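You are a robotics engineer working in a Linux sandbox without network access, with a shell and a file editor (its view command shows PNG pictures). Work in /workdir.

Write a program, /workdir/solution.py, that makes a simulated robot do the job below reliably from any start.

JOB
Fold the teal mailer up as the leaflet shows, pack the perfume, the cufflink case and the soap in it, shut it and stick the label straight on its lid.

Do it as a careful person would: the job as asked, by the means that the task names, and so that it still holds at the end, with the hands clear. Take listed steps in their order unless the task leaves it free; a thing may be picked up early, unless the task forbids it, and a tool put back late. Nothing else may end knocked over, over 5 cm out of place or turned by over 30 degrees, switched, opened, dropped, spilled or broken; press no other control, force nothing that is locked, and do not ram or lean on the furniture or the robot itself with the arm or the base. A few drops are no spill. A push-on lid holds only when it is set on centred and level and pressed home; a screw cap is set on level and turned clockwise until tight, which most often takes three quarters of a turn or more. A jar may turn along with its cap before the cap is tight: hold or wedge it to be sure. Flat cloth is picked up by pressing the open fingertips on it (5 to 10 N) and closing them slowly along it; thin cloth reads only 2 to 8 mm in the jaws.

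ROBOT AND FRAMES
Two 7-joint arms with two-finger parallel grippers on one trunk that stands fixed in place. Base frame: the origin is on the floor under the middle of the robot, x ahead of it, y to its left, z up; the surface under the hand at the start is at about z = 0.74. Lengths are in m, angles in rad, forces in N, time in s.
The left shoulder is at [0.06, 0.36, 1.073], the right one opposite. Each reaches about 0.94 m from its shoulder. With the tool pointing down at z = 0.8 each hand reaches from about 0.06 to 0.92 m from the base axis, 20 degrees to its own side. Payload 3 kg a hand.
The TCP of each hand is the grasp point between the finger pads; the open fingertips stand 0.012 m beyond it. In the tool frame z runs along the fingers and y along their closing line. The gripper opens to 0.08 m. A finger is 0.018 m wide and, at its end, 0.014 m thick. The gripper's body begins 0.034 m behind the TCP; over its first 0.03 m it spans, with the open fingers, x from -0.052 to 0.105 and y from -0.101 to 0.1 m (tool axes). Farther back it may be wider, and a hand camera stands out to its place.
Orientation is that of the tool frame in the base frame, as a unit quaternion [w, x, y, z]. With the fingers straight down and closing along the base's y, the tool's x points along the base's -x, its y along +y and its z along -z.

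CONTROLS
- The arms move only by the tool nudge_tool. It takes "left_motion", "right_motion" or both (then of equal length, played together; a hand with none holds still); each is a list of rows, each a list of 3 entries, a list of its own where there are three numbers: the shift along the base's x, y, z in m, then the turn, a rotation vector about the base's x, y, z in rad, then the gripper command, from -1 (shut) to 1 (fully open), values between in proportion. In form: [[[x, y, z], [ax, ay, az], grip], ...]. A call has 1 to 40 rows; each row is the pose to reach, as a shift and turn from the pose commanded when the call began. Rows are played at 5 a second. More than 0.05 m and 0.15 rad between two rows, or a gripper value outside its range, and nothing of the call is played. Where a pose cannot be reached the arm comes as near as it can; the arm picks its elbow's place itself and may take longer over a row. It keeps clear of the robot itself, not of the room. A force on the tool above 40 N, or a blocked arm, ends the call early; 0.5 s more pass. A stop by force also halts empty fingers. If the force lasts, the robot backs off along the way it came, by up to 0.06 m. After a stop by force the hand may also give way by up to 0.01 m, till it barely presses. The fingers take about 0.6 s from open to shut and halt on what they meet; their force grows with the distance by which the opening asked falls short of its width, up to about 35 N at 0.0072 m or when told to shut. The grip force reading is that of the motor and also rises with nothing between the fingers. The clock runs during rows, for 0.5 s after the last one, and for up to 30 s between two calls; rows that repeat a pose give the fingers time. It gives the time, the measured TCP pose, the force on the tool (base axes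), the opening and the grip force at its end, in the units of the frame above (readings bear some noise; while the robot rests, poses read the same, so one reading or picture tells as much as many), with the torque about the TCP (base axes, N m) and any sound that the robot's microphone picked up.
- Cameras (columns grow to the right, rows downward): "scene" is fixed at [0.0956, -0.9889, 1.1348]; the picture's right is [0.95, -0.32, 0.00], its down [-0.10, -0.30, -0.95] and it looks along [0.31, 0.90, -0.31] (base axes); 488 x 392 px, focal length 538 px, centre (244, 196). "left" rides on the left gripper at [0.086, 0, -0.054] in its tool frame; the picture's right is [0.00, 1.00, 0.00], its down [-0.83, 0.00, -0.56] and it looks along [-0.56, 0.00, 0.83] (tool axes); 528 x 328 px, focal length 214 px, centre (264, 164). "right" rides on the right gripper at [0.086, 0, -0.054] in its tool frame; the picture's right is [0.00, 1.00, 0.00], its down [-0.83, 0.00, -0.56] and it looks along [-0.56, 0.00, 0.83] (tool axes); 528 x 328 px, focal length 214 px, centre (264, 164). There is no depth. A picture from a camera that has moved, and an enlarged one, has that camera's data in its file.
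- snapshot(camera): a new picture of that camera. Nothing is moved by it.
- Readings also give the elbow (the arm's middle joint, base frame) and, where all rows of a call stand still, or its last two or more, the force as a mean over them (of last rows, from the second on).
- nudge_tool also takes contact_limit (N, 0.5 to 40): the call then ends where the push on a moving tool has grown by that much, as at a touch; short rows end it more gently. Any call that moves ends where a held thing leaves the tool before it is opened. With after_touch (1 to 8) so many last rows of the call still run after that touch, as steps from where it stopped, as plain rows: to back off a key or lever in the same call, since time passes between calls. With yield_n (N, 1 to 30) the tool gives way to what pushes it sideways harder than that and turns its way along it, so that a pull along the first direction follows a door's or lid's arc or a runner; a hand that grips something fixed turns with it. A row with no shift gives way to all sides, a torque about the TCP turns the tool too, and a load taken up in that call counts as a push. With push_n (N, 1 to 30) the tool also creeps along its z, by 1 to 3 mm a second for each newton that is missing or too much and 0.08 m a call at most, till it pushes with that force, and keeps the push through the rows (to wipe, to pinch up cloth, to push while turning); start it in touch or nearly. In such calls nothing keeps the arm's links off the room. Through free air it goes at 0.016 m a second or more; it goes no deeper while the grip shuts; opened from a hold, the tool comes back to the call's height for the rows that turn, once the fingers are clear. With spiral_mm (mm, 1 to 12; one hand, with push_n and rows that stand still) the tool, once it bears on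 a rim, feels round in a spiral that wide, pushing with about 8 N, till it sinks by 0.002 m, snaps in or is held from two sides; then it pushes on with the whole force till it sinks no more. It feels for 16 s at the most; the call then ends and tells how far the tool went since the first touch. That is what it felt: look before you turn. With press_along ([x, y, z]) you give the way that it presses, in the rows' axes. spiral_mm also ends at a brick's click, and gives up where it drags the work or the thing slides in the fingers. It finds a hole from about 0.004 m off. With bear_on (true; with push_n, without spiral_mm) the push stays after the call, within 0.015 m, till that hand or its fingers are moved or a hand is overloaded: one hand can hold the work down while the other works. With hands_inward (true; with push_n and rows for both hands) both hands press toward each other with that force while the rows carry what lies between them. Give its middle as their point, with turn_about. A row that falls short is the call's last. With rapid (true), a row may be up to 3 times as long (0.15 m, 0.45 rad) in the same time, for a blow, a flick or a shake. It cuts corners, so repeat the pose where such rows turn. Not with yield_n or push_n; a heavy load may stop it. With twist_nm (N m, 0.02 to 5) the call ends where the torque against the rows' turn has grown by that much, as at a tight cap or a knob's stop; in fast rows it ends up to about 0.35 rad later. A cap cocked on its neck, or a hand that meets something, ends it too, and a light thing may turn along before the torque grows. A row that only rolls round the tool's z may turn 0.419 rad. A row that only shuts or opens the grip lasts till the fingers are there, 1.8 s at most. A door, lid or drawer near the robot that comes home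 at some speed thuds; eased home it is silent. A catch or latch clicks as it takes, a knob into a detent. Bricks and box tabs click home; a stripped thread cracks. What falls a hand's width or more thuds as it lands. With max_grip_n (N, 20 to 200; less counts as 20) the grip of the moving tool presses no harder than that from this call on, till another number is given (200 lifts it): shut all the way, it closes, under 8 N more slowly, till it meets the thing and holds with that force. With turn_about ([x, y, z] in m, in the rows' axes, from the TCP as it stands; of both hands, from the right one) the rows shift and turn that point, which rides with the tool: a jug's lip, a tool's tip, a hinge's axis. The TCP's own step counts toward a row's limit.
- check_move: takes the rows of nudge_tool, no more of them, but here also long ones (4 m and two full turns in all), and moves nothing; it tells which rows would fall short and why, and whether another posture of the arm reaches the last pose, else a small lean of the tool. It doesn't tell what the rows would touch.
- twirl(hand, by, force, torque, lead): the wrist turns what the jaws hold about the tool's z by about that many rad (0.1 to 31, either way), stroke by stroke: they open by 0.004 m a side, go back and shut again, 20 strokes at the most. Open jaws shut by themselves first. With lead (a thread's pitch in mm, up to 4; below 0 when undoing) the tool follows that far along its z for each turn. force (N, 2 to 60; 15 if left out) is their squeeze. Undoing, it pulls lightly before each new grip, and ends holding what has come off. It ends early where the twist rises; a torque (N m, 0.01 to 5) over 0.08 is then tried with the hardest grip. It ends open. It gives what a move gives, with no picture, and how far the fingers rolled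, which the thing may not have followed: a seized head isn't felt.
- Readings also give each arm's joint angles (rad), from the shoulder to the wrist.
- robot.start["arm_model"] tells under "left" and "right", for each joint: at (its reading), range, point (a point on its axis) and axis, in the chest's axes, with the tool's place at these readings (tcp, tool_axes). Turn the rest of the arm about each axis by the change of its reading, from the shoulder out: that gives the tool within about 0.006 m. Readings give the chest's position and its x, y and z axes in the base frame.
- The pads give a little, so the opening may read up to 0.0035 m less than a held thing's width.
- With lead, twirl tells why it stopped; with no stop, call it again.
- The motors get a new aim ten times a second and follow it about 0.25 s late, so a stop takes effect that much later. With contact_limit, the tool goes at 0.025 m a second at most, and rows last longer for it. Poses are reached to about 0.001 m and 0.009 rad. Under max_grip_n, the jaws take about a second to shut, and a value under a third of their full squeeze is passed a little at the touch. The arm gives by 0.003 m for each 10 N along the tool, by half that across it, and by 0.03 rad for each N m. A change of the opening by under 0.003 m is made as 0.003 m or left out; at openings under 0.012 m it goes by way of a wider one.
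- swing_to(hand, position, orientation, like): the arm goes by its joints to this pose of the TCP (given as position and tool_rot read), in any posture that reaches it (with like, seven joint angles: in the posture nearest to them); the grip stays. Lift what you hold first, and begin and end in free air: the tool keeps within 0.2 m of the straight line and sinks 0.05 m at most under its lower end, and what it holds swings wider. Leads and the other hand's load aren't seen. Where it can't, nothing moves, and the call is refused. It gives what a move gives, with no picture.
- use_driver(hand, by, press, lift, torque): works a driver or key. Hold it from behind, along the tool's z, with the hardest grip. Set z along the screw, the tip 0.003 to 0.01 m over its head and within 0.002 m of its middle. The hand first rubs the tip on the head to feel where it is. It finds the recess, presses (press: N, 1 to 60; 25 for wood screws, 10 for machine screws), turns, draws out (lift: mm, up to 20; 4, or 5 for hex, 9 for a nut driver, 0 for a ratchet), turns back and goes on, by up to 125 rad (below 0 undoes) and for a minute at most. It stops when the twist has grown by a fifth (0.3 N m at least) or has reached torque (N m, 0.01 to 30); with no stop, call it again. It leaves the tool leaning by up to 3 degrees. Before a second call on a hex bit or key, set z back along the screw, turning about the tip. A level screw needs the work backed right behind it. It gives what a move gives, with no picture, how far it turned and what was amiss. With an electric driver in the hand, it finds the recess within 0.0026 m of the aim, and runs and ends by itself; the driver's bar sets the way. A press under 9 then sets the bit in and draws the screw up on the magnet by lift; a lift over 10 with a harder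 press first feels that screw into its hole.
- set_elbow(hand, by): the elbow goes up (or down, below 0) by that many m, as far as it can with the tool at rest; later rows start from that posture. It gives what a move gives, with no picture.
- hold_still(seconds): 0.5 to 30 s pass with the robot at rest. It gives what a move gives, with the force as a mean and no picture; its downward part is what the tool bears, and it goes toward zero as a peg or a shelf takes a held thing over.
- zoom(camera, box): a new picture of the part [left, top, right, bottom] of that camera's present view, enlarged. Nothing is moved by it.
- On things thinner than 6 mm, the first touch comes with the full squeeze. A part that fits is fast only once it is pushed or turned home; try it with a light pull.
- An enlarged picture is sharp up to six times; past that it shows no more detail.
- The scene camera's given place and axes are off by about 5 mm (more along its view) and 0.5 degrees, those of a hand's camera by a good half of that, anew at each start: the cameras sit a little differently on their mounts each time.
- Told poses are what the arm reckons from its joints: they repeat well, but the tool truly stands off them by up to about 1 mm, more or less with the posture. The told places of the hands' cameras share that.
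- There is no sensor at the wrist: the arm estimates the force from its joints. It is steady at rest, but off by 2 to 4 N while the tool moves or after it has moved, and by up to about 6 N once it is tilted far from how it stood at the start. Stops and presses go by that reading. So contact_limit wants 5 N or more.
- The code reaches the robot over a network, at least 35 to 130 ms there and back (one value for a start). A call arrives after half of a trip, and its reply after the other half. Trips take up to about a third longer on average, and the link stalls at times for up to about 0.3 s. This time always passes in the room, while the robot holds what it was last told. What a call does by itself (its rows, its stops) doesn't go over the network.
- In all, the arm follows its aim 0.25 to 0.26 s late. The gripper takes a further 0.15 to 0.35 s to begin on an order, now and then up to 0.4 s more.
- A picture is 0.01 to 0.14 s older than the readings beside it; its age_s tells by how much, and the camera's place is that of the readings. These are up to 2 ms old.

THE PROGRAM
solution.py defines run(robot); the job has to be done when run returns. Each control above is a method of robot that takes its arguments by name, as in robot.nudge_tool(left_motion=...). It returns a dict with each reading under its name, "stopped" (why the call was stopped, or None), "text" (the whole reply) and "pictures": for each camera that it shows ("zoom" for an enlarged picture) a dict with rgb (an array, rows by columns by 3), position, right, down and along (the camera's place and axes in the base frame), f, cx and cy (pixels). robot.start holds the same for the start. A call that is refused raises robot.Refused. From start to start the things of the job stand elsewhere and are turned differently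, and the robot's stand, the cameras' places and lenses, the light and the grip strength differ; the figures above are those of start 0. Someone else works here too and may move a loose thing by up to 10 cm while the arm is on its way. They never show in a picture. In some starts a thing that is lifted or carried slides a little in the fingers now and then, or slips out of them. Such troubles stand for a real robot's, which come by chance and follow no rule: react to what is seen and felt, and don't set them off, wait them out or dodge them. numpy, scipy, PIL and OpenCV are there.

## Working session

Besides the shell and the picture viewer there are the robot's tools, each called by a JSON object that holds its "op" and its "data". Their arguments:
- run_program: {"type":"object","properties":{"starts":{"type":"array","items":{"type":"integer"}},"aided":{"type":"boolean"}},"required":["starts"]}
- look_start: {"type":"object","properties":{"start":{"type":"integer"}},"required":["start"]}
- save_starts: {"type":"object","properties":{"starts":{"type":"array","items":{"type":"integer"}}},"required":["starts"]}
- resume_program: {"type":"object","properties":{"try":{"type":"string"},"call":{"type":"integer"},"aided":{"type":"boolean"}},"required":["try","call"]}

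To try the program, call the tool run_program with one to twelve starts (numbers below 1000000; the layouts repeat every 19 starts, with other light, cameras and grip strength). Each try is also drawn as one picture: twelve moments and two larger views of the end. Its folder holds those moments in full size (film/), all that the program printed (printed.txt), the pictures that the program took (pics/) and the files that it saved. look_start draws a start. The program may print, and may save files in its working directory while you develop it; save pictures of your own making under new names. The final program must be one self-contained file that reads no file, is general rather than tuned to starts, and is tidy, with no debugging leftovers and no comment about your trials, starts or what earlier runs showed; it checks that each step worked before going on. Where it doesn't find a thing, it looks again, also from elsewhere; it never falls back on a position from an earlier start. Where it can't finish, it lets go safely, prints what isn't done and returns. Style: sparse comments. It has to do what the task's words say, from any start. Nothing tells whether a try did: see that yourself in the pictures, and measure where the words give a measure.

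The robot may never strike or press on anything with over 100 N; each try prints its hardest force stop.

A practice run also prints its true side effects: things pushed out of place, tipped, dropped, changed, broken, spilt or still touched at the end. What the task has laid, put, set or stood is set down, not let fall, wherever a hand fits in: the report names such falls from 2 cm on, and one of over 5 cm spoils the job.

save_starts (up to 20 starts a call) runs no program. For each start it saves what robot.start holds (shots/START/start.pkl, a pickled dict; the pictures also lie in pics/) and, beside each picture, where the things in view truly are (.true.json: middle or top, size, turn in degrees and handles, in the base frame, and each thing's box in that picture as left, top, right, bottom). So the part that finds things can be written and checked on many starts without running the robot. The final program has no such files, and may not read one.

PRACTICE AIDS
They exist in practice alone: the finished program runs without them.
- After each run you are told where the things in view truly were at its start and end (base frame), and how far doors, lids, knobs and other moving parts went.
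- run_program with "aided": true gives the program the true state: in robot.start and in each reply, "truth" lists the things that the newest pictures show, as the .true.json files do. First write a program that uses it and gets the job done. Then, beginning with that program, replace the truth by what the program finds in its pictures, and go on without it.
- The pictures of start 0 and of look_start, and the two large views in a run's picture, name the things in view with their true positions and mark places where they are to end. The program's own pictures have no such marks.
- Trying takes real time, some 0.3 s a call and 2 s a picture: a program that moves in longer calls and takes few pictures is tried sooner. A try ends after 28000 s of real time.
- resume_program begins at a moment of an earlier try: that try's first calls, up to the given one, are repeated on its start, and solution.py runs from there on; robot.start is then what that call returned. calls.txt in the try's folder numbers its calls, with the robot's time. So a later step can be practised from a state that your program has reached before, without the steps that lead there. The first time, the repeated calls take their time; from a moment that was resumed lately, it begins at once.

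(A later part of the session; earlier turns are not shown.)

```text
truly, at the start (base frame, m): teal mailer middle [0.49, -0.272, 0.741], turned 72.0 degrees; perfume middle [0.465, 0.142, 0.751], turned -93.0 degrees; teal mailer inside top [0.487, -0.271, 0.743], turned 72.0 degrees; cufflink case middle [0.41, 0.026, 0.75], turned -59.0 degrees; soap middle [0.309, 0.09, 0.749], turned -34.0 degrees; label middle [0.348, -0.549, 0.815], turned -94.0 degrees; teal mailer right inner wall middle [0.55, -0.093, 0.741], turned to 0.0 degrees (shut 90.0, open 0.0); label feeder middle [0.389, -0.551, 0.777], turned -94.0 degrees; teal mailer right wall top middle [0.539, -0.125, 0.741], turned to 0.0 degrees (shut 90.0, open 0.0); teal mailer left inner wall middle [0.431, -0.451, 0.741], turned to 0.0 degrees (shut 90.0, open 0.0); teal mailer left front ear middle [0.538, -0.408, 0.741], turned to -0.0 degrees (shut 90.0, open 0.0); teal mailer left wall top middle [0.441, -0.42, 0.741], turned to 0.0 degrees (shut 90.0, open 0.0); teal mailer right outer wall middle [0.529, -0.157, 0.741], turned to -0.0 degrees (shut 90.0, open 0.0); teal mailer left outer wall middle [0.452, -0.387, 0.741], turned to -0.0 degrees (shut 90.0, open 0.0); teal mailer right back ear middle [0.442, -0.137, 0.741], turned to 0.0 degrees (shut 90.0, open 0.0); leaflet middle [0.807, -0.102, 0.873], turned -90.0 degrees
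truly, at the end (base frame, m): label middle [0.504, -0.147, 0.802], turned -87.0 degrees; teal mailer left wall top middle [0.492, -0.025, 0.803], turned to 77.8 degrees (shut 90.0, open 0.0); teal mailer right wall top middle [0.503, -0.2, 0.803], turned to 78.3 degrees (shut 90.0, open 0.0); teal mailer left outer wall middle [0.492, -0.021, 0.772], turned to 89.7 degrees (shut 90.0, open 0.0); teal mailer right outer wall middle [0.504, -0.203, 0.772], turned to 89.7 degrees (shut 90.0, open 0.0); teal mailer right lid wing middle [0.503, -0.191, 0.778], turned to 91.6 degrees (shut 90.0, open 0.0); teal mailer right inner wall middle [0.503, -0.196, 0.774], turned to 100.9 degrees (shut 90.0, open 0.0); teal mailer left inner wall middle [0.493, -0.028, 0.774], turned to 101.3 degrees (shut 90.0, open 0.0); teal mailer lid middle [0.499, -0.112, 0.8], turned to 91.5 degrees (shut 90.0, open 0.0); teal mailer front wall middle [0.439, -0.116, 0.772], turned to 89.6 degrees (shut 90.0, open 0.0); label feeder middle [0.389, -0.551, 0.777], turned -94.0 degrees; leaflet middle [0.807, -0.102, 0.873], turned -90.0 degrees
truly, parts that move: teal mailer right inner wall turns from 90 (shut) to 0 (open) degrees: 0 at the start, 0 to 125.1 on the way, 100.9 at the end; teal mailer right wall top turns from 90 (shut) to 0 (open) degrees: 0 at the start, -0.1 to 79.7 on the way, 78.3 at the end; teal mailer left inner wall turns from 90 (shut) to 0 (open) degrees: 0 at the start, 0 to 126.8 on the way, 101.3 at the end; teal mailer left front ear turns from 90 (shut) to 0 (open) degrees: -0 at the start, -27.9 to 90.8 on the way, 89.5 at the end; teal mailer left wall top turns from 90 (shut) to 0 (open) degrees: 0 at the start, 0 to 79.9 on the way, 77.8 at the end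; teal mailer right outer wall turns from 90 (shut) to 0 (open) degrees: -0 at the start, -0 to 90.5 on the way, 89.7 at the end; teal mailer left outer wall turns from 90 (shut) to 0 (open) degrees: -0 at the start, -0 to 90.5 on the way, 89.7 at the end; teal mailer right back ear turns from 90 (shut) to 0 (open) degrees: 0 at the start, -17.9 to 90.5 on the way, 89.5 at the end

start 155: the program ran to its end; ended at 876 s after 416 calls; force stops 0; side effects: none; picture: runs/095_start155/film.png
truly, at the start (base frame, m): teal mailer middle [0.467, -0.25, 0.741], turned -85.0 degrees; perfume middle [0.579, 0.01, 0.751], turned -45.0 degrees; teal mailer inside top [0.471, -0.25, 0.743], turned -85.0 degrees; cufflink case middle [0.489, 0.081, 0.75], turned 93.0 degrees; soap middle [0.517, 0.198, 0.749], turned -66.0 degrees; label middle [0.635, -0.427, 0.815], turned -89.0 degrees; label feeder middle [0.676, -0.426, 0.777], turned -89.0 degrees; teal mailer right back ear middle [0.565, -0.355, 0.741], turned to 0.0 degrees (shut 90.0, open 0.0); teal mailer right wall top middle [0.481, -0.405, 0.741], turned to 0.0 degrees (shut 90.0, open 0.0); teal mailer right inner wall middle [0.484, -0.438, 0.741], turned to 0.0 degrees (shut 90.0, open 0.0); teal mailer right outer wall middle [0.478, -0.371, 0.741], turned to -0.0 degrees (shut 90.0, open 0.0); teal mailer right lid wing middle [0.654, -0.336, 0.741], turned to 0.0 degrees (shut 90.0, open 0.0); teal mailer back wall middle [0.557, -0.242, 0.741], turned to -0.0 degrees (shut 90.0, open 0.0); teal mailer right front ear middle [0.39, -0.371, 0.741], turned to -0.0 degrees (shut 90.0, open 0.0); teal mailer left inner wall middle [0.45, -0.062, 0.741], turned to 0.0 degrees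 (shut 90.0, open 0.0); teal mailer lid middle [0.644, -0.234, 0.741], turned to -0.0 degrees (shut 90.0, open 0.0)
truly, at the end (base frame, m): label middle [0.469, -0.029, 0.802], turned -87.0 degrees; teal mailer right wall top middle [0.468, -0.085, 0.803], turned to 78.9 degrees (shut 90.0, open 0.0); teal mailer left wall top middle [0.461, 0.09, 0.803], turned to 77.7 degrees (shut 90.0, open 0.0); teal mailer right outer wall middle [0.468, -0.088, 0.772], turned to 89.7 degrees (shut 90.0, open 0.0); teal mailer right lid wing middle [0.468, -0.077, 0.778], turned to 90.3 degrees (shut 90.0, open 0.0); teal mailer left outer wall middle [0.461, 0.094, 0.772], turned to 89.7 degrees (shut 90.0, open 0.0); teal mailer right inner wall middle [0.468, -0.081, 0.774], turned to 100.3 degrees (shut 90.0, open 0.0); teal mailer left inner wall middle [0.461, 0.087, 0.774], turned to 101.5 degrees (shut 90.0, open 0.0); teal mailer lid middle [0.465, 0.003, 0.8], turned to 91.5 degrees (shut 90.0, open 0.0); teal mailer front wall middle [0.405, 0.0, 0.772], turned to 89.6 degrees (shut 90.0, open 0.0); teal mailer tuck flap middle [0.408, 0.0, 0.771], turned to 88.0 degrees (shut 90.0, open 0.0); teal mailer back wall middle [0.523, 0.005, 0.772], turned to 90.8 degrees (shut 90.0, open 0.0); label feeder middle [0.676, -0.426, 0.777], turned -90.0 degrees
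truly, parts that move: teal mailer right back ear turns from 90 (shut) to 0 (open) degrees: 0 at the start, -16.5 to 90.1 on the way, 89.5 at the end; teal mailer right wall top turns from 90 (shut) to 0 (open) degrees: 0 at the start, -0.1 to 80.2 on the way, 78.9 at the end; teal mailer right inner wall turns from 90 (shut) to 0 (open) degrees: 0 at the start, 0 to 126.9 on the way, 100.3 at the end; teal mailer right outer wall turns from 90 (shut) to 0 (open) degrees: -0 at the start, -0 to 90.5 on the way, 89.7 at the end; teal mailer right lid wing turns from 90 (shut) to 0 (open) degrees: 0 at the start, 0 to 159.7 on the way, 90.3 at the end; teal mailer back wall turns from 90 (shut) to 0 (open) degrees: -0 at the start, -0 to 143.6 on the way, 90.8 at the end; teal mailer right front ear turns from 90 (shut) to 0 (open) degrees: -0 at the start, -26.9 to 90.1 on the way, 89.5 at the end; teal mailer left inner wall turns from 90 (shut) to 0 (open) degrees: 0 at the start, 0 to 127 on the way, 101.5 at the end

start 156: the program ran to its end; ended at 899 s after 441 calls; force stops 1, the hardest at 40 N; side effects: none; picture: runs/095_start156/film.png
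truly, at the start (base frame, m): teal mailer middle [0.533, 0.03, 0.741], turned -21.0 degrees; perfume middle [0.394, 0.252, 0.751], turned -120.0 degrees; teal mailer inside top [0.534, 0.034, 0.743], turned -21.0 degrees; cufflink case middle [0.685, 0.363, 0.75], turned -68.0 degrees; soap middle [0.534, 0.372, 0.749], turned -71.0 degrees; label middle [0.535, -0.272, 0.815], turned -118.0 degrees; teal mailer left lid wing middle [0.502, 0.233, 0.741], turned to 0.0 degrees (shut 90.0, open 0.0); teal mailer tuck flap middle [0.628, 0.274, 0.741], turned to -0.0 degrees (shut 90.0, open 0.0); teal mailer lid middle [0.597, 0.196, 0.741], turned to -0.0 degrees (shut 90.0, open 0.0); teal mailer left back ear middle [0.459, 0.154, 0.741], turned to 0.0 degrees (shut 90.0, open 0.0); teal mailer right front ear middle [0.607, -0.093, 0.741], turned to -0.0 degrees (shut 90.0, open 0.0); teal mailer right outer wall middle [0.646, -0.014, 0.741], turned to -0.0 degrees (shut 90.0, open 0.0); teal mailer right wall top middle [0.678, -0.026, 0.741], turned to 0.0 degrees (shut 90.0, open 0.0); teal mailer right inner wall middle [0.709, -0.038, 0.741], turned to 0.0 degrees (shut 90.0, open 0.0); teal mailer back wall middle [0.565, 0.114, 0.741], turned to -0.0 degrees (shut 90.0, open 0.0); label feeder middle [0.572, -0.291, 0.777], turned -118.0 degrees
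truly, at the end (base frame, m): label middle [0.458, 0.088, 0.802], turned -88.0 degrees; teal mailer right wall top middle [0.457, 0.035, 0.803], turned to 79.2 degrees (shut 90.0, open 0.0); teal mailer left wall top middle [0.45, 0.21, 0.803], turned to 77.6 degrees (shut 90.0, open 0.0); teal mailer right outer wall middle [0.457, 0.031, 0.772], turned to 89.6 degrees (shut 90.0, open 0.0); teal mailer left outer wall middle [0.45, 0.213, 0.772], turned to 89.7 degrees (shut 90.0, open 0.0); teal mailer right lid wing middle [0.457, 0.043, 0.778], turned to 91.2 degrees (shut 90.0, open 0.0); teal mailer right inner wall middle [0.457, 0.039, 0.774], turned to 100.0 degrees (shut 90.0, open 0.0); teal mailer left inner wall middle [0.45, 0.206, 0.774], turned to 101.5 degrees (shut 90.0, open 0.0); teal mailer lid middle [0.454, 0.122, 0.8], turned to 91.5 degrees (shut 90.0, open 0.0); teal mailer front wall middle [0.394, 0.12, 0.772], turned to 89.5 degrees (shut 90.0, open 0.0); teal mailer tuck flap middle [0.397, 0.12, 0.771], turned to 88.1 degrees (shut 90.0, open 0.0); teal mailer back wall middle [0.512, 0.125, 0.772], turned to 90.8 degrees (shut 90.0, open 0.0); label feeder middle [0.572, -0.291, 0.777], turned -118.0 degrees
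truly, parts that move: teal mailer left lid wing turns from 90 (shut) to 0 (open) degrees: 0 at the start, -14.1 to 161 on the way, 91.1 at the end; teal mailer tuck flap turns from 90 (shut) to 0 (open) degrees: -0 at the start, -0 to 104 on the way, 88.1 at the end; teal mailer lid turns from 90 (shut) to 0 (open) degrees: -0 at the start, -2.1 to 91.5 on the way, 91.5 at the end; teal mailer left back ear turns from 90 (shut) to 0 (open) degrees: 0 at the start, -17.7 to 91.1 on the way, 89.5 at the end; teal mailer right front ear turns from 90 (shut) to 0 (open) degrees: -0 at the start, -17.9 to 91.8 on the way, 89.5 at the end; teal mailer right outer wall turns from 90 (shut) to 0 (open) degrees: -0 at the start, -0 to 90.5 on the way, 89.6 at the end; teal mailer right wall top turns from 90 (shut) to 0 (open) degrees: 0 at the start, -0.1 to 80.6 on the way, 79.2 at the end; teal mailer right inner wall turns from 90 (shut) to 0 (open) degrees: 0 at the start, 0 to 126.7 on the way, 100 at the end

start 157: the program ran to its end; ended at 936 s after 466 calls; force stops 0; side effects: none; picture: runs/095_start157/film.png
truly, at the start (base frame, m): teal mailer middle [0.403, -0.129, 0.741], turned 25.0 degrees; perfume middle [0.445, 0.19, 0.751], turned 85.0 degrees; teal mailer inside top [0.402, -0.125, 0.743], turned 25.0 degrees; cufflink case middle [0.547, 0.139, 0.75], turned -161.0 degrees; soap middle [0.578, 0.264, 0.749], turned -14.0 degrees; label middle [0.438, -0.49, 0.815], turned -55.0 degrees; leaflet middle [0.796, 0.134, 0.873], turned -81.0 degrees; label feeder middle [0.472, -0.467, 0.777], turned -55.0 degrees; teal mailer right front ear middle [0.544, -0.161, 0.741], turned to -0.0 degrees (shut 90.0, open 0.0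); teal mailer front wall middle [0.441, -0.21, 0.741], turned to 0.0 degrees (shut 90.0, open 0.0); teal mailer right lid wing middle [0.421, 0.076, 0.741], turned to 0.0 degrees (shut 90.0, open 0.0); teal mailer right back ear middle [0.469, -0.001, 0.741], turned to 0.0 degrees (shut 90.0, open 0.0); teal mailer right inner wall middle [0.575, -0.05, 0.741], turned to 0.0 degrees (shut 90.0, open 0.0); teal mailer left front ear middle [0.337, -0.257, 0.741], turned to -0.0 degrees (shut 90.0, open 0.0); teal mailer right outer wall middle [0.514, -0.078, 0.741], turned to -0.0 degrees (shut 90.0, open 0.0); teal mailer right wall top middle [0.544, -0.064, 0.741], turned to 0.0 degrees (shut 90.0, open 0.0)
truly, at the end (base frame, m): label middle [0.501, -0.036, 0.802], turned -87.0 degrees; teal mailer right wall top middle [0.499, -0.09, 0.803], turned to 79.2 degrees (shut 90.0, open 0.0); teal mailer left wall top middle [0.489, 0.085, 0.803], turned to 78.6 degrees (shut 90.0, open 0.0); teal mailer right lid wing middle [0.499, -0.082, 0.778], turned to 90.9 degrees (shut 90.0, open 0.0); teal mailer right outer wall middle [0.499, -0.094, 0.772], turned to 89.6 degrees (shut 90.0, open 0.0); teal mailer right inner wall middle [0.499, -0.087, 0.774], turned to 100.0 degrees (shut 90.0, open 0.0); teal mailer left outer wall middle [0.489, 0.088, 0.772], turned to 89.7 degrees (shut 90.0, open 0.0); teal mailer left inner wall middle [0.489, 0.081, 0.774], turned to 100.6 degrees (shut 90.0, open 0.0); teal mailer lid middle [0.495, -0.003, 0.8], turned to 91.5 degrees (shut 90.0, open 0.0); teal mailer front wall middle [0.435, -0.006, 0.772], turned to 89.6 degrees (shut 90.0, open 0.0); label feeder middle [0.473, -0.466, 0.777], turned -55.0 degrees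; leaflet middle [0.796, 0.134, 0.873], turned -81.0 degrees
truly, parts that move: teal mailer right front ear turns from 90 (shut) to 0 (open) degrees: -0 at the start, -30.8 to 91.5 on the way, 89.5 at the end; teal mailer front wall turns from 90 (shut) to 0 (open) degrees: 0 at the start, 0 to 147.7 on the way, 89.6 at the end; teal mailer right lid wing turns from 90 (shut) to 0 (open) degrees: 0 at the start, 0 to 160.4 on the way, 90.9 at the end; teal mailer right back ear turns from 90 (shut) to 0 (open) degrees: 0 at the start, -20.3 to 90.9 on the way, 89.5 at the end; teal mailer right inner wall turns from 90 (shut) to 0 (open) degrees: 0 at the start, 0 to 124.1 on the way, 100 at the end; teal mailer left front ear turns from 90 (shut) to 0 (open) degrees: -0 at the start, -30.8 to 90.1 on the way, 89.5 at the end; teal mailer right outer wall turns from 90 (shut) to 0 (open) degrees: -0 at the start, -0 to 90.5 on the way, 89.6 at the end; teal mailer right wall top turns from 90 (shut) to 0 (open) degrees: 0 at the start, -0.2 to 80.6 on the way, 79.2 at the end

start 158: the program ran to its end; ended at 822 s after 400 calls; force stops 0; side effects: none; picture: runs/095_start158/film.png
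truly, at the start (base frame, m): teal mailer middle [0.433, -0.085, 0.741], turned -94.0 degrees; perfume middle [0.56, 0.192, 0.751], turned -163.0 degrees; teal mailer inside top [0.437, -0.085, 0.743], turned -94.0 degrees; cufflink case middle [0.374, 0.243, 0.75], turned 105.0 degrees; soap middle [0.468, 0.248, 0.749], turned 98.0 degrees; label middle [0.567, -0.399, 0.815], turned -77.0 degrees; leaflet middle [0.808, 0.16, 0.873], turned -77.0 degrees; label feeder middle [0.606, -0.389, 0.777], turned -77.0 degrees; teal mailer right lid wing middle [0.604, -0.198, 0.741], turned to 0.0 degrees (shut 90.0, open 0.0); teal mailer right back ear middle [0.513, -0.204, 0.741], turned to 0.0 degrees (shut 90.0, open 0.0); teal mailer left lid wing middle [0.618, 0.005, 0.741], turned to 0.0 degrees (shut 90.0, open 0.0); teal mailer left inner wall middle [0.446, 0.104, 0.741], turned to 0.0 degrees (shut 90.0, open 0.0); teal mailer tuck flap middle [0.694, -0.102, 0.741], turned to -0.0 degrees (shut 90.0, open 0.0); teal mailer left back ear middle [0.528, 0.023, 0.741], turned to 0.0 degrees (shut 90.0, open 0.0); teal mailer lid middle [0.61, -0.096, 0.741], turned to -0.0 degrees (shut 90.0, open 0.0); teal mailer left wall top middle [0.443, 0.071, 0.741], turned to 0.0 degrees (shut 90.0, open 0.0)
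truly, at the end (base frame, m): label middle [0.521, 0.011, 0.802], turned -88.0 degrees; teal mailer right wall top middle [0.517, -0.044, 0.803], turned to 78.2 degrees (shut 90.0, open 0.0); teal mailer left wall top middle [0.512, 0.131, 0.803], turned to 77.8 degrees (shut 90.0, open 0.0); teal mailer right outer wall middle [0.518, -0.047, 0.772], turned to 89.7 degrees (shut 90.0, open 0.0); teal mailer left outer wall middle [0.512, 0.135, 0.772], turned to 89.7 degrees (shut 90.0, open 0.0); teal mailer right lid wing middle [0.518, -0.035, 0.778], turned to 91.4 degrees (shut 90.0, open 0.0); teal mailer right inner wall middle [0.517, -0.04, 0.774], turned to 101.0 degrees (shut 90.0, open 0.0); teal mailer left inner wall middle [0.512, 0.128, 0.774], turned to 101.4 degrees (shut 90.0, open 0.0); teal mailer lid middle [0.515, 0.044, 0.8], turned to 91.5 degrees (shut 90.0, open 0.0); teal mailer front wall middle [0.455, 0.042, 0.772], turned to 89.6 degrees (shut 90.0, open 0.0); teal mailer tuck flap middle [0.458, 0.042, 0.771], turned to 88.0 degrees (shut 90.0, open 0.0); teal mailer back wall middle [0.573, 0.046, 0.772], turned to 90.8 degrees (shut 90.0, open 0.0); label feeder middle [0.607, -0.389, 0.777], turned -77.0 degrees; leaflet middle [0.808, 0.16, 0.873], turned -77.0 degrees
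truly, parts that move: teal mailer right lid wing turns from 90 (shut) to 0 (open) degrees: 0 at the start, -0.1 to 161 on the way, 91.4 at the end; teal mailer right back ear turns from 90 (shut) to 0 (open) degrees: 0 at the start, -18.6 to 90.1 on the way, 89.5 at the end; teal mailer left lid wing turns from 90 (shut) to 0 (open) degrees: 0 at the start, -13.8 to 158.6 on the way, 89.6 at the end; teal mailer left inner wall turns from 90 (shut) to 0 (open) degrees: 0 at the start, 0 to 127.6 on the way, 101.4 at the end; teal mailer tuck flap turns from 90 (shut) to 0 (open) degrees: -0 at the start, -0 to 104.5 on the way, 88 at the end; teal mailer left back ear turns from 90 (shut) to 0 (open) degrees: 0 at the start, -18.6 to 91.5 on the way, 89.5 at the end; teal mailer lid turns from 90 (shut) to 0 (open) degrees: -0 at the start, -2.1 to 91.5 on the way, 91.5 at the end; teal mailer left wall top turns from 90 (shut) to 0 (open) degrees: 0 at the start, 0 to 79.5 on the way, 77.8 at the end

start 159: the program ran to its end; ended at 881 s after 444 calls; force stops 0; side effects: none; picture: runs/095_start159/film.png
truly, at the start (base frame, m): teal mailer middle [0.482, 0.049, 0.741], turned -144.0 degrees; perfume middle [0.485, 0.337, 0.751], turned 55.0 degrees; teal mailer inside top [0.484, 0.045, 0.743], turned -144.0 degrees; cufflink case middle [0.656, 0.369, 0.75], turned 88.0 degrees; soap middle [0.344, 0.215, 0.749], turned -132.0 degrees; teal mailer left front ear middle [0.521, 0.187, 0.741], turned to -0.0 degrees (shut 90.0, open 0.0); teal mailer lid middle [0.587, -0.094, 0.741], turned to -0.0 degrees (shut 90.0, open 0.0); teal mailer tuck flap middle [0.637, -0.162, 0.741], turned to -0.0 degrees (shut 90.0, open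 0.0); teal mailer right lid wing middle [0.506, -0.155, 0.741], turned to 0.0 degrees (shut 90.0, open 0.0); teal mailer left lid wing middle [0.67, -0.034, 0.741], turned to 0.0 degrees (shut 90.0, open 0.0); teal mailer back wall middle [0.535, -0.023, 0.741], turned to -0.0 degrees (shut 90.0, open 0.0); teal mailer front wall middle [0.429, 0.12, 0.741], turned to 0.0 degrees (shut 90.0, open 0.0); teal mailer left inner wall middle [0.634, 0.161, 0.741], turned to 0.0 degrees (shut 90.0, open 0.0); teal mailer left wall top middle [0.607, 0.141, 0.741], turned to 0.0 degrees (shut 90.0, open 0.0); teal mailer left outer wall middle [0.58, 0.121, 0.741], turned to -0.0 degrees (shut 90.0, open 0.0); teal mailer left back ear middle [0.626, 0.045, 0.741], turned to 0.0 degrees (shut 90.0, open 0.0)
truly, at the end (base frame, m): label middle [0.53, 0.052, 0.802], turned -88.0 degrees; teal mailer right wall top middle [0.528, -0.003, 0.803], turned to 78.5 degrees (shut 90.0, open 0.0); teal mailer left wall top middle [0.521, 0.172, 0.803], turned to 78.0 degrees (shut 90.0, open 0.0); teal mailer right outer wall middle [0.528, -0.006, 0.772], turned to 89.7 degrees (shut 90.0, open 0.0); teal mailer right lid wing middle [0.528, 0.006, 0.778], turned to 91.9 degrees (shut 90.0, open 0.0); teal mailer left outer wall middle [0.521, 0.176, 0.772], turned to 89.7 degrees (shut 90.0, open 0.0); teal mailer right inner wall middle [0.528, 0.001, 0.774], turned to 100.7 degrees (shut 90.0, open 0.0); teal mailer left inner wall middle [0.521, 0.169, 0.774], turned to 101.2 degrees (shut 90.0, open 0.0); teal mailer lid middle [0.525, 0.085, 0.8], turned to 91.5 degrees (shut 90.0, open 0.0); teal mailer front wall middle [0.465, 0.082, 0.772], turned to 89.6 degrees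 (shut 90.0, open 0.0); label feeder middle [0.416, -0.26, 0.777], turned -56.0 degrees; teal mailer back wall middle [0.583, 0.087, 0.772], turned to 90.8 degrees (shut 90.0, open 0.0); leaflet middle [0.811, 0.268, 0.873], turned -91.0 degrees
truly, parts that move: teal mailer left front ear turns from 90 (shut) to 0 (open) degrees: -0 at the start, -27.9 to 90.1 on the way, 89.5 at the end; teal mailer lid turns from 90 (shut) to 0 (open) degrees: -0 at the start, -2.2 to 91.5 on the way, 91.5 at the end; teal mailer tuck flap turns from 90 (shut) to 0 (open) degrees: -0 at the start, -0.4 to 103.9 on the way, 88 at the end; teal mailer right lid wing turns from 90 (shut) to 0 (open) degrees: 0 at the start, 0 to 162.1 on the way, 91.9 at the end; teal mailer left lid wing turns from 90 (shut) to 0 (open) degrees: 0 at the start, -13.7 to 160.4 on the way, 90.9 at the end; teal mailer back wall turns from 90 (shut) to 0 (open) degrees: -0 at the start, -0 to 144 on the way, 90.8 at the end; teal mailer front wall turns from 90 (shut) to 0 (open) degrees: 0 at the start, 0 to 146.9 on the way, 89.6 at the end; teal mailer left inner wall turns from 90 (shut) to 0 (open) degrees: 0 at the start, 0 to 126.7 on the way, 101.2 at the end
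```

```bash
cd /workdir; ls runs/095_start148 runs/095_start148/pics | head -80; cat runs/095_start148/printed.txt; tail -130 runs/095_start148/calls.txt | cut -c1-200
```

```text
runs/095_start148:
calls.txt
film
film.png
pics
printed.txt
solution.py

runs/095_start148/pics:
000_left.json
000_left.png
000_right.json
000_right.png
000_scene.json
000_scene.png
002_left.json
002_left.png
003_right.json
003_right.png
006_left.json
006_left.png
007_right.json
007_right.png
009_left.json
009_left.png
010_right.json
010_right.png
014_right.json
014_right.png
018_left.json
018_left.png
022_left.json
022_left.png
034_left.json
034_left.png
037_left.json
037_left.png
041_left.json
041_left.png
053_left.json
053_left.png
055_left.json
055_left.png
058_left.json
058_left.png
059_right.json
059_right.png
068_left.json
068_left.png
069_right.json
069_right.png
086_left.json
086_left.png
087_right.json
087_right.png
108_left.json
108_left.png
109_right.json
109_right.png
111_left.json
111_left.png
116_right.json
116_right.png
128_left.json
128_left.png
129_right.json
129_right.png
131_left.json
131_left.png
134_right.json
134_right.png
142_left.json
142_left.png
144_left.json
144_left.png
161_left.json
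161_left.png
163_left.json
163_left.png
174_left.json
Not done: fold the mailer, pack it, shut it, label it (the mailer's left outer would not fold).
151 320.8 s nudge_tool
152 323.9 s nudge_tool
153 325.6 s nudge_tool
154 327.9 s nudge_tool
155 329.1 s nudge_tool
156 330.2 s nudge_tool
157 331.1 s nudge_tool
158 334.9 s nudge_tool
159 338.1 s nudge_tool
160 340.8 s nudge_tool
161 340.8 s snapshot
162 340.9 s snapshot
163 343.4 s nudge_tool
164 343.4 s snapshot
165 345.9 s nudge_tool
166 348.3 s nudge_tool
167 348.4 s snapshot
168 350.8 s nudge_tool
169 354.4 s nudge_tool
170 357.5 s nudge_tool
171 358.9 s nudge_tool
172 359.9 s nudge_tool
173 360.0 s snapshot
174 362.4 s nudge_tool
175 362.5 s snapshot
176 364.9 s nudge_tool
177 368.0 s nudge_tool
178 370.8 s swing_to
179 372.0 s nudge_tool
180 375.5 s nudge_tool
181 377.5 s nudge_tool
182 379.5 s nudge_tool
183 383.5 s nudge_tool
184 386.1 s nudge_tool
185 388.0 s nudge_tool
186 391.6 s nudge_tool
187 395.1 s nudge_tool
188 397.7 s nudge_tool
189 397.8 s snapshot
190 397.9 s snapshot
191 400.3 s nudge_tool
192 400.4 s snapshot
193 402.8 s nudge_tool
194 405.2 s nudge_tool
195 405.3 s snapshot
196 407.7 s nudge_tool
197 411.7 s nudge_tool
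198 414.8 s nudge_tool
199 416.1 s nudge_tool
200 417.1 s nudge_tool
201 417.2 s snapshot
202 419.7 s nudge_tool
203 419.8 s snapshot
204 422.2 s nudge_tool
205 425.2 s nudge_tool
206 428.0 s swing_to
207 429.2 s nudge_tool
208 432.8 s nudge_tool
209 434.8 s nudge_tool
210 437.5 s nudge_tool
211 441.5 s nudge_tool
212 444.1 s nudge_tool
213 446.1 s nudge_tool
214 450.1 s nudge_tool
215 453.3 s nudge_tool
216 456.7 s nudge_tool
217 456.8 s snapshot
218 456.9 s snapshot
219 459.3 s nudge_tool
220 459.4 s snapshot
221 461.8 s nudge_tool
222 464.2 s nudge_tool
223 464.3 s snapshot
224 466.7 s nudge_tool
225 469.5 s nudge_tool
226 472.5 s nudge_tool
227 473.9 s nudge_tool
228 474.9 s nudge_tool
229 475.0 s snapshot
230 477.4 s nudge_tool
231 477.5 s snapshot
232 479.9 s nudge_tool
233 483.0 s nudge_tool
234 485.8 s swing_to
235 487.0 s nudge_tool
236 490.5 s nudge_tool
237 493.2 s nudge_tool
238 495.2 s nudge_tool
239 499.4 s nudge_tool
240 502.0 s nudge_tool
241 504.0 s nudge_tool
242 507.8 s nudge_tool
243 511.5 s nudge_tool
244 514.1 s nudge_tool
245 514.2 s snapshot
246 514.3 s snapshot
247 516.7 s nudge_tool
248 516.8 s snapshot
249 519.2 s nudge_tool
250 521.6 s nudge_tool
251 521.7 s snapshot
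252 524.1 s nudge_tool
253 527.3 s nudge_tool
254 530.7 s nudge_tool
255 532.1 s nudge_tool
256 533.1 s nudge_tool
257 533.2 s snapshot
258 535.6 s nudge_tool
259 535.7 s snapshot
260 538.1 s nudge_tool
261 541.2 s nudge_tool
262 544.0 s swing_to
263 545.2 s nudge_tool
264 548.7 s nudge_tool
265 551.6 s nudge_tool
266 554.4 s nudge_tool
267 559.1 s nudge_tool
268 561.7 s nudge_tool
269 563.7 s nudge_tool
270 567.8 s nudge_tool
271 571.0 s nudge_tool
272 573.6 s nudge_tool
273 573.7 s snapshot
274 573.8 s snapshot
275 576.2 s nudge_tool
276 576.3 s snapshot
277 578.7 s nudge_tool
278 581.1 s nudge_tool
279 581.2 s snapshot
280 583.6 s nudge_tool
```

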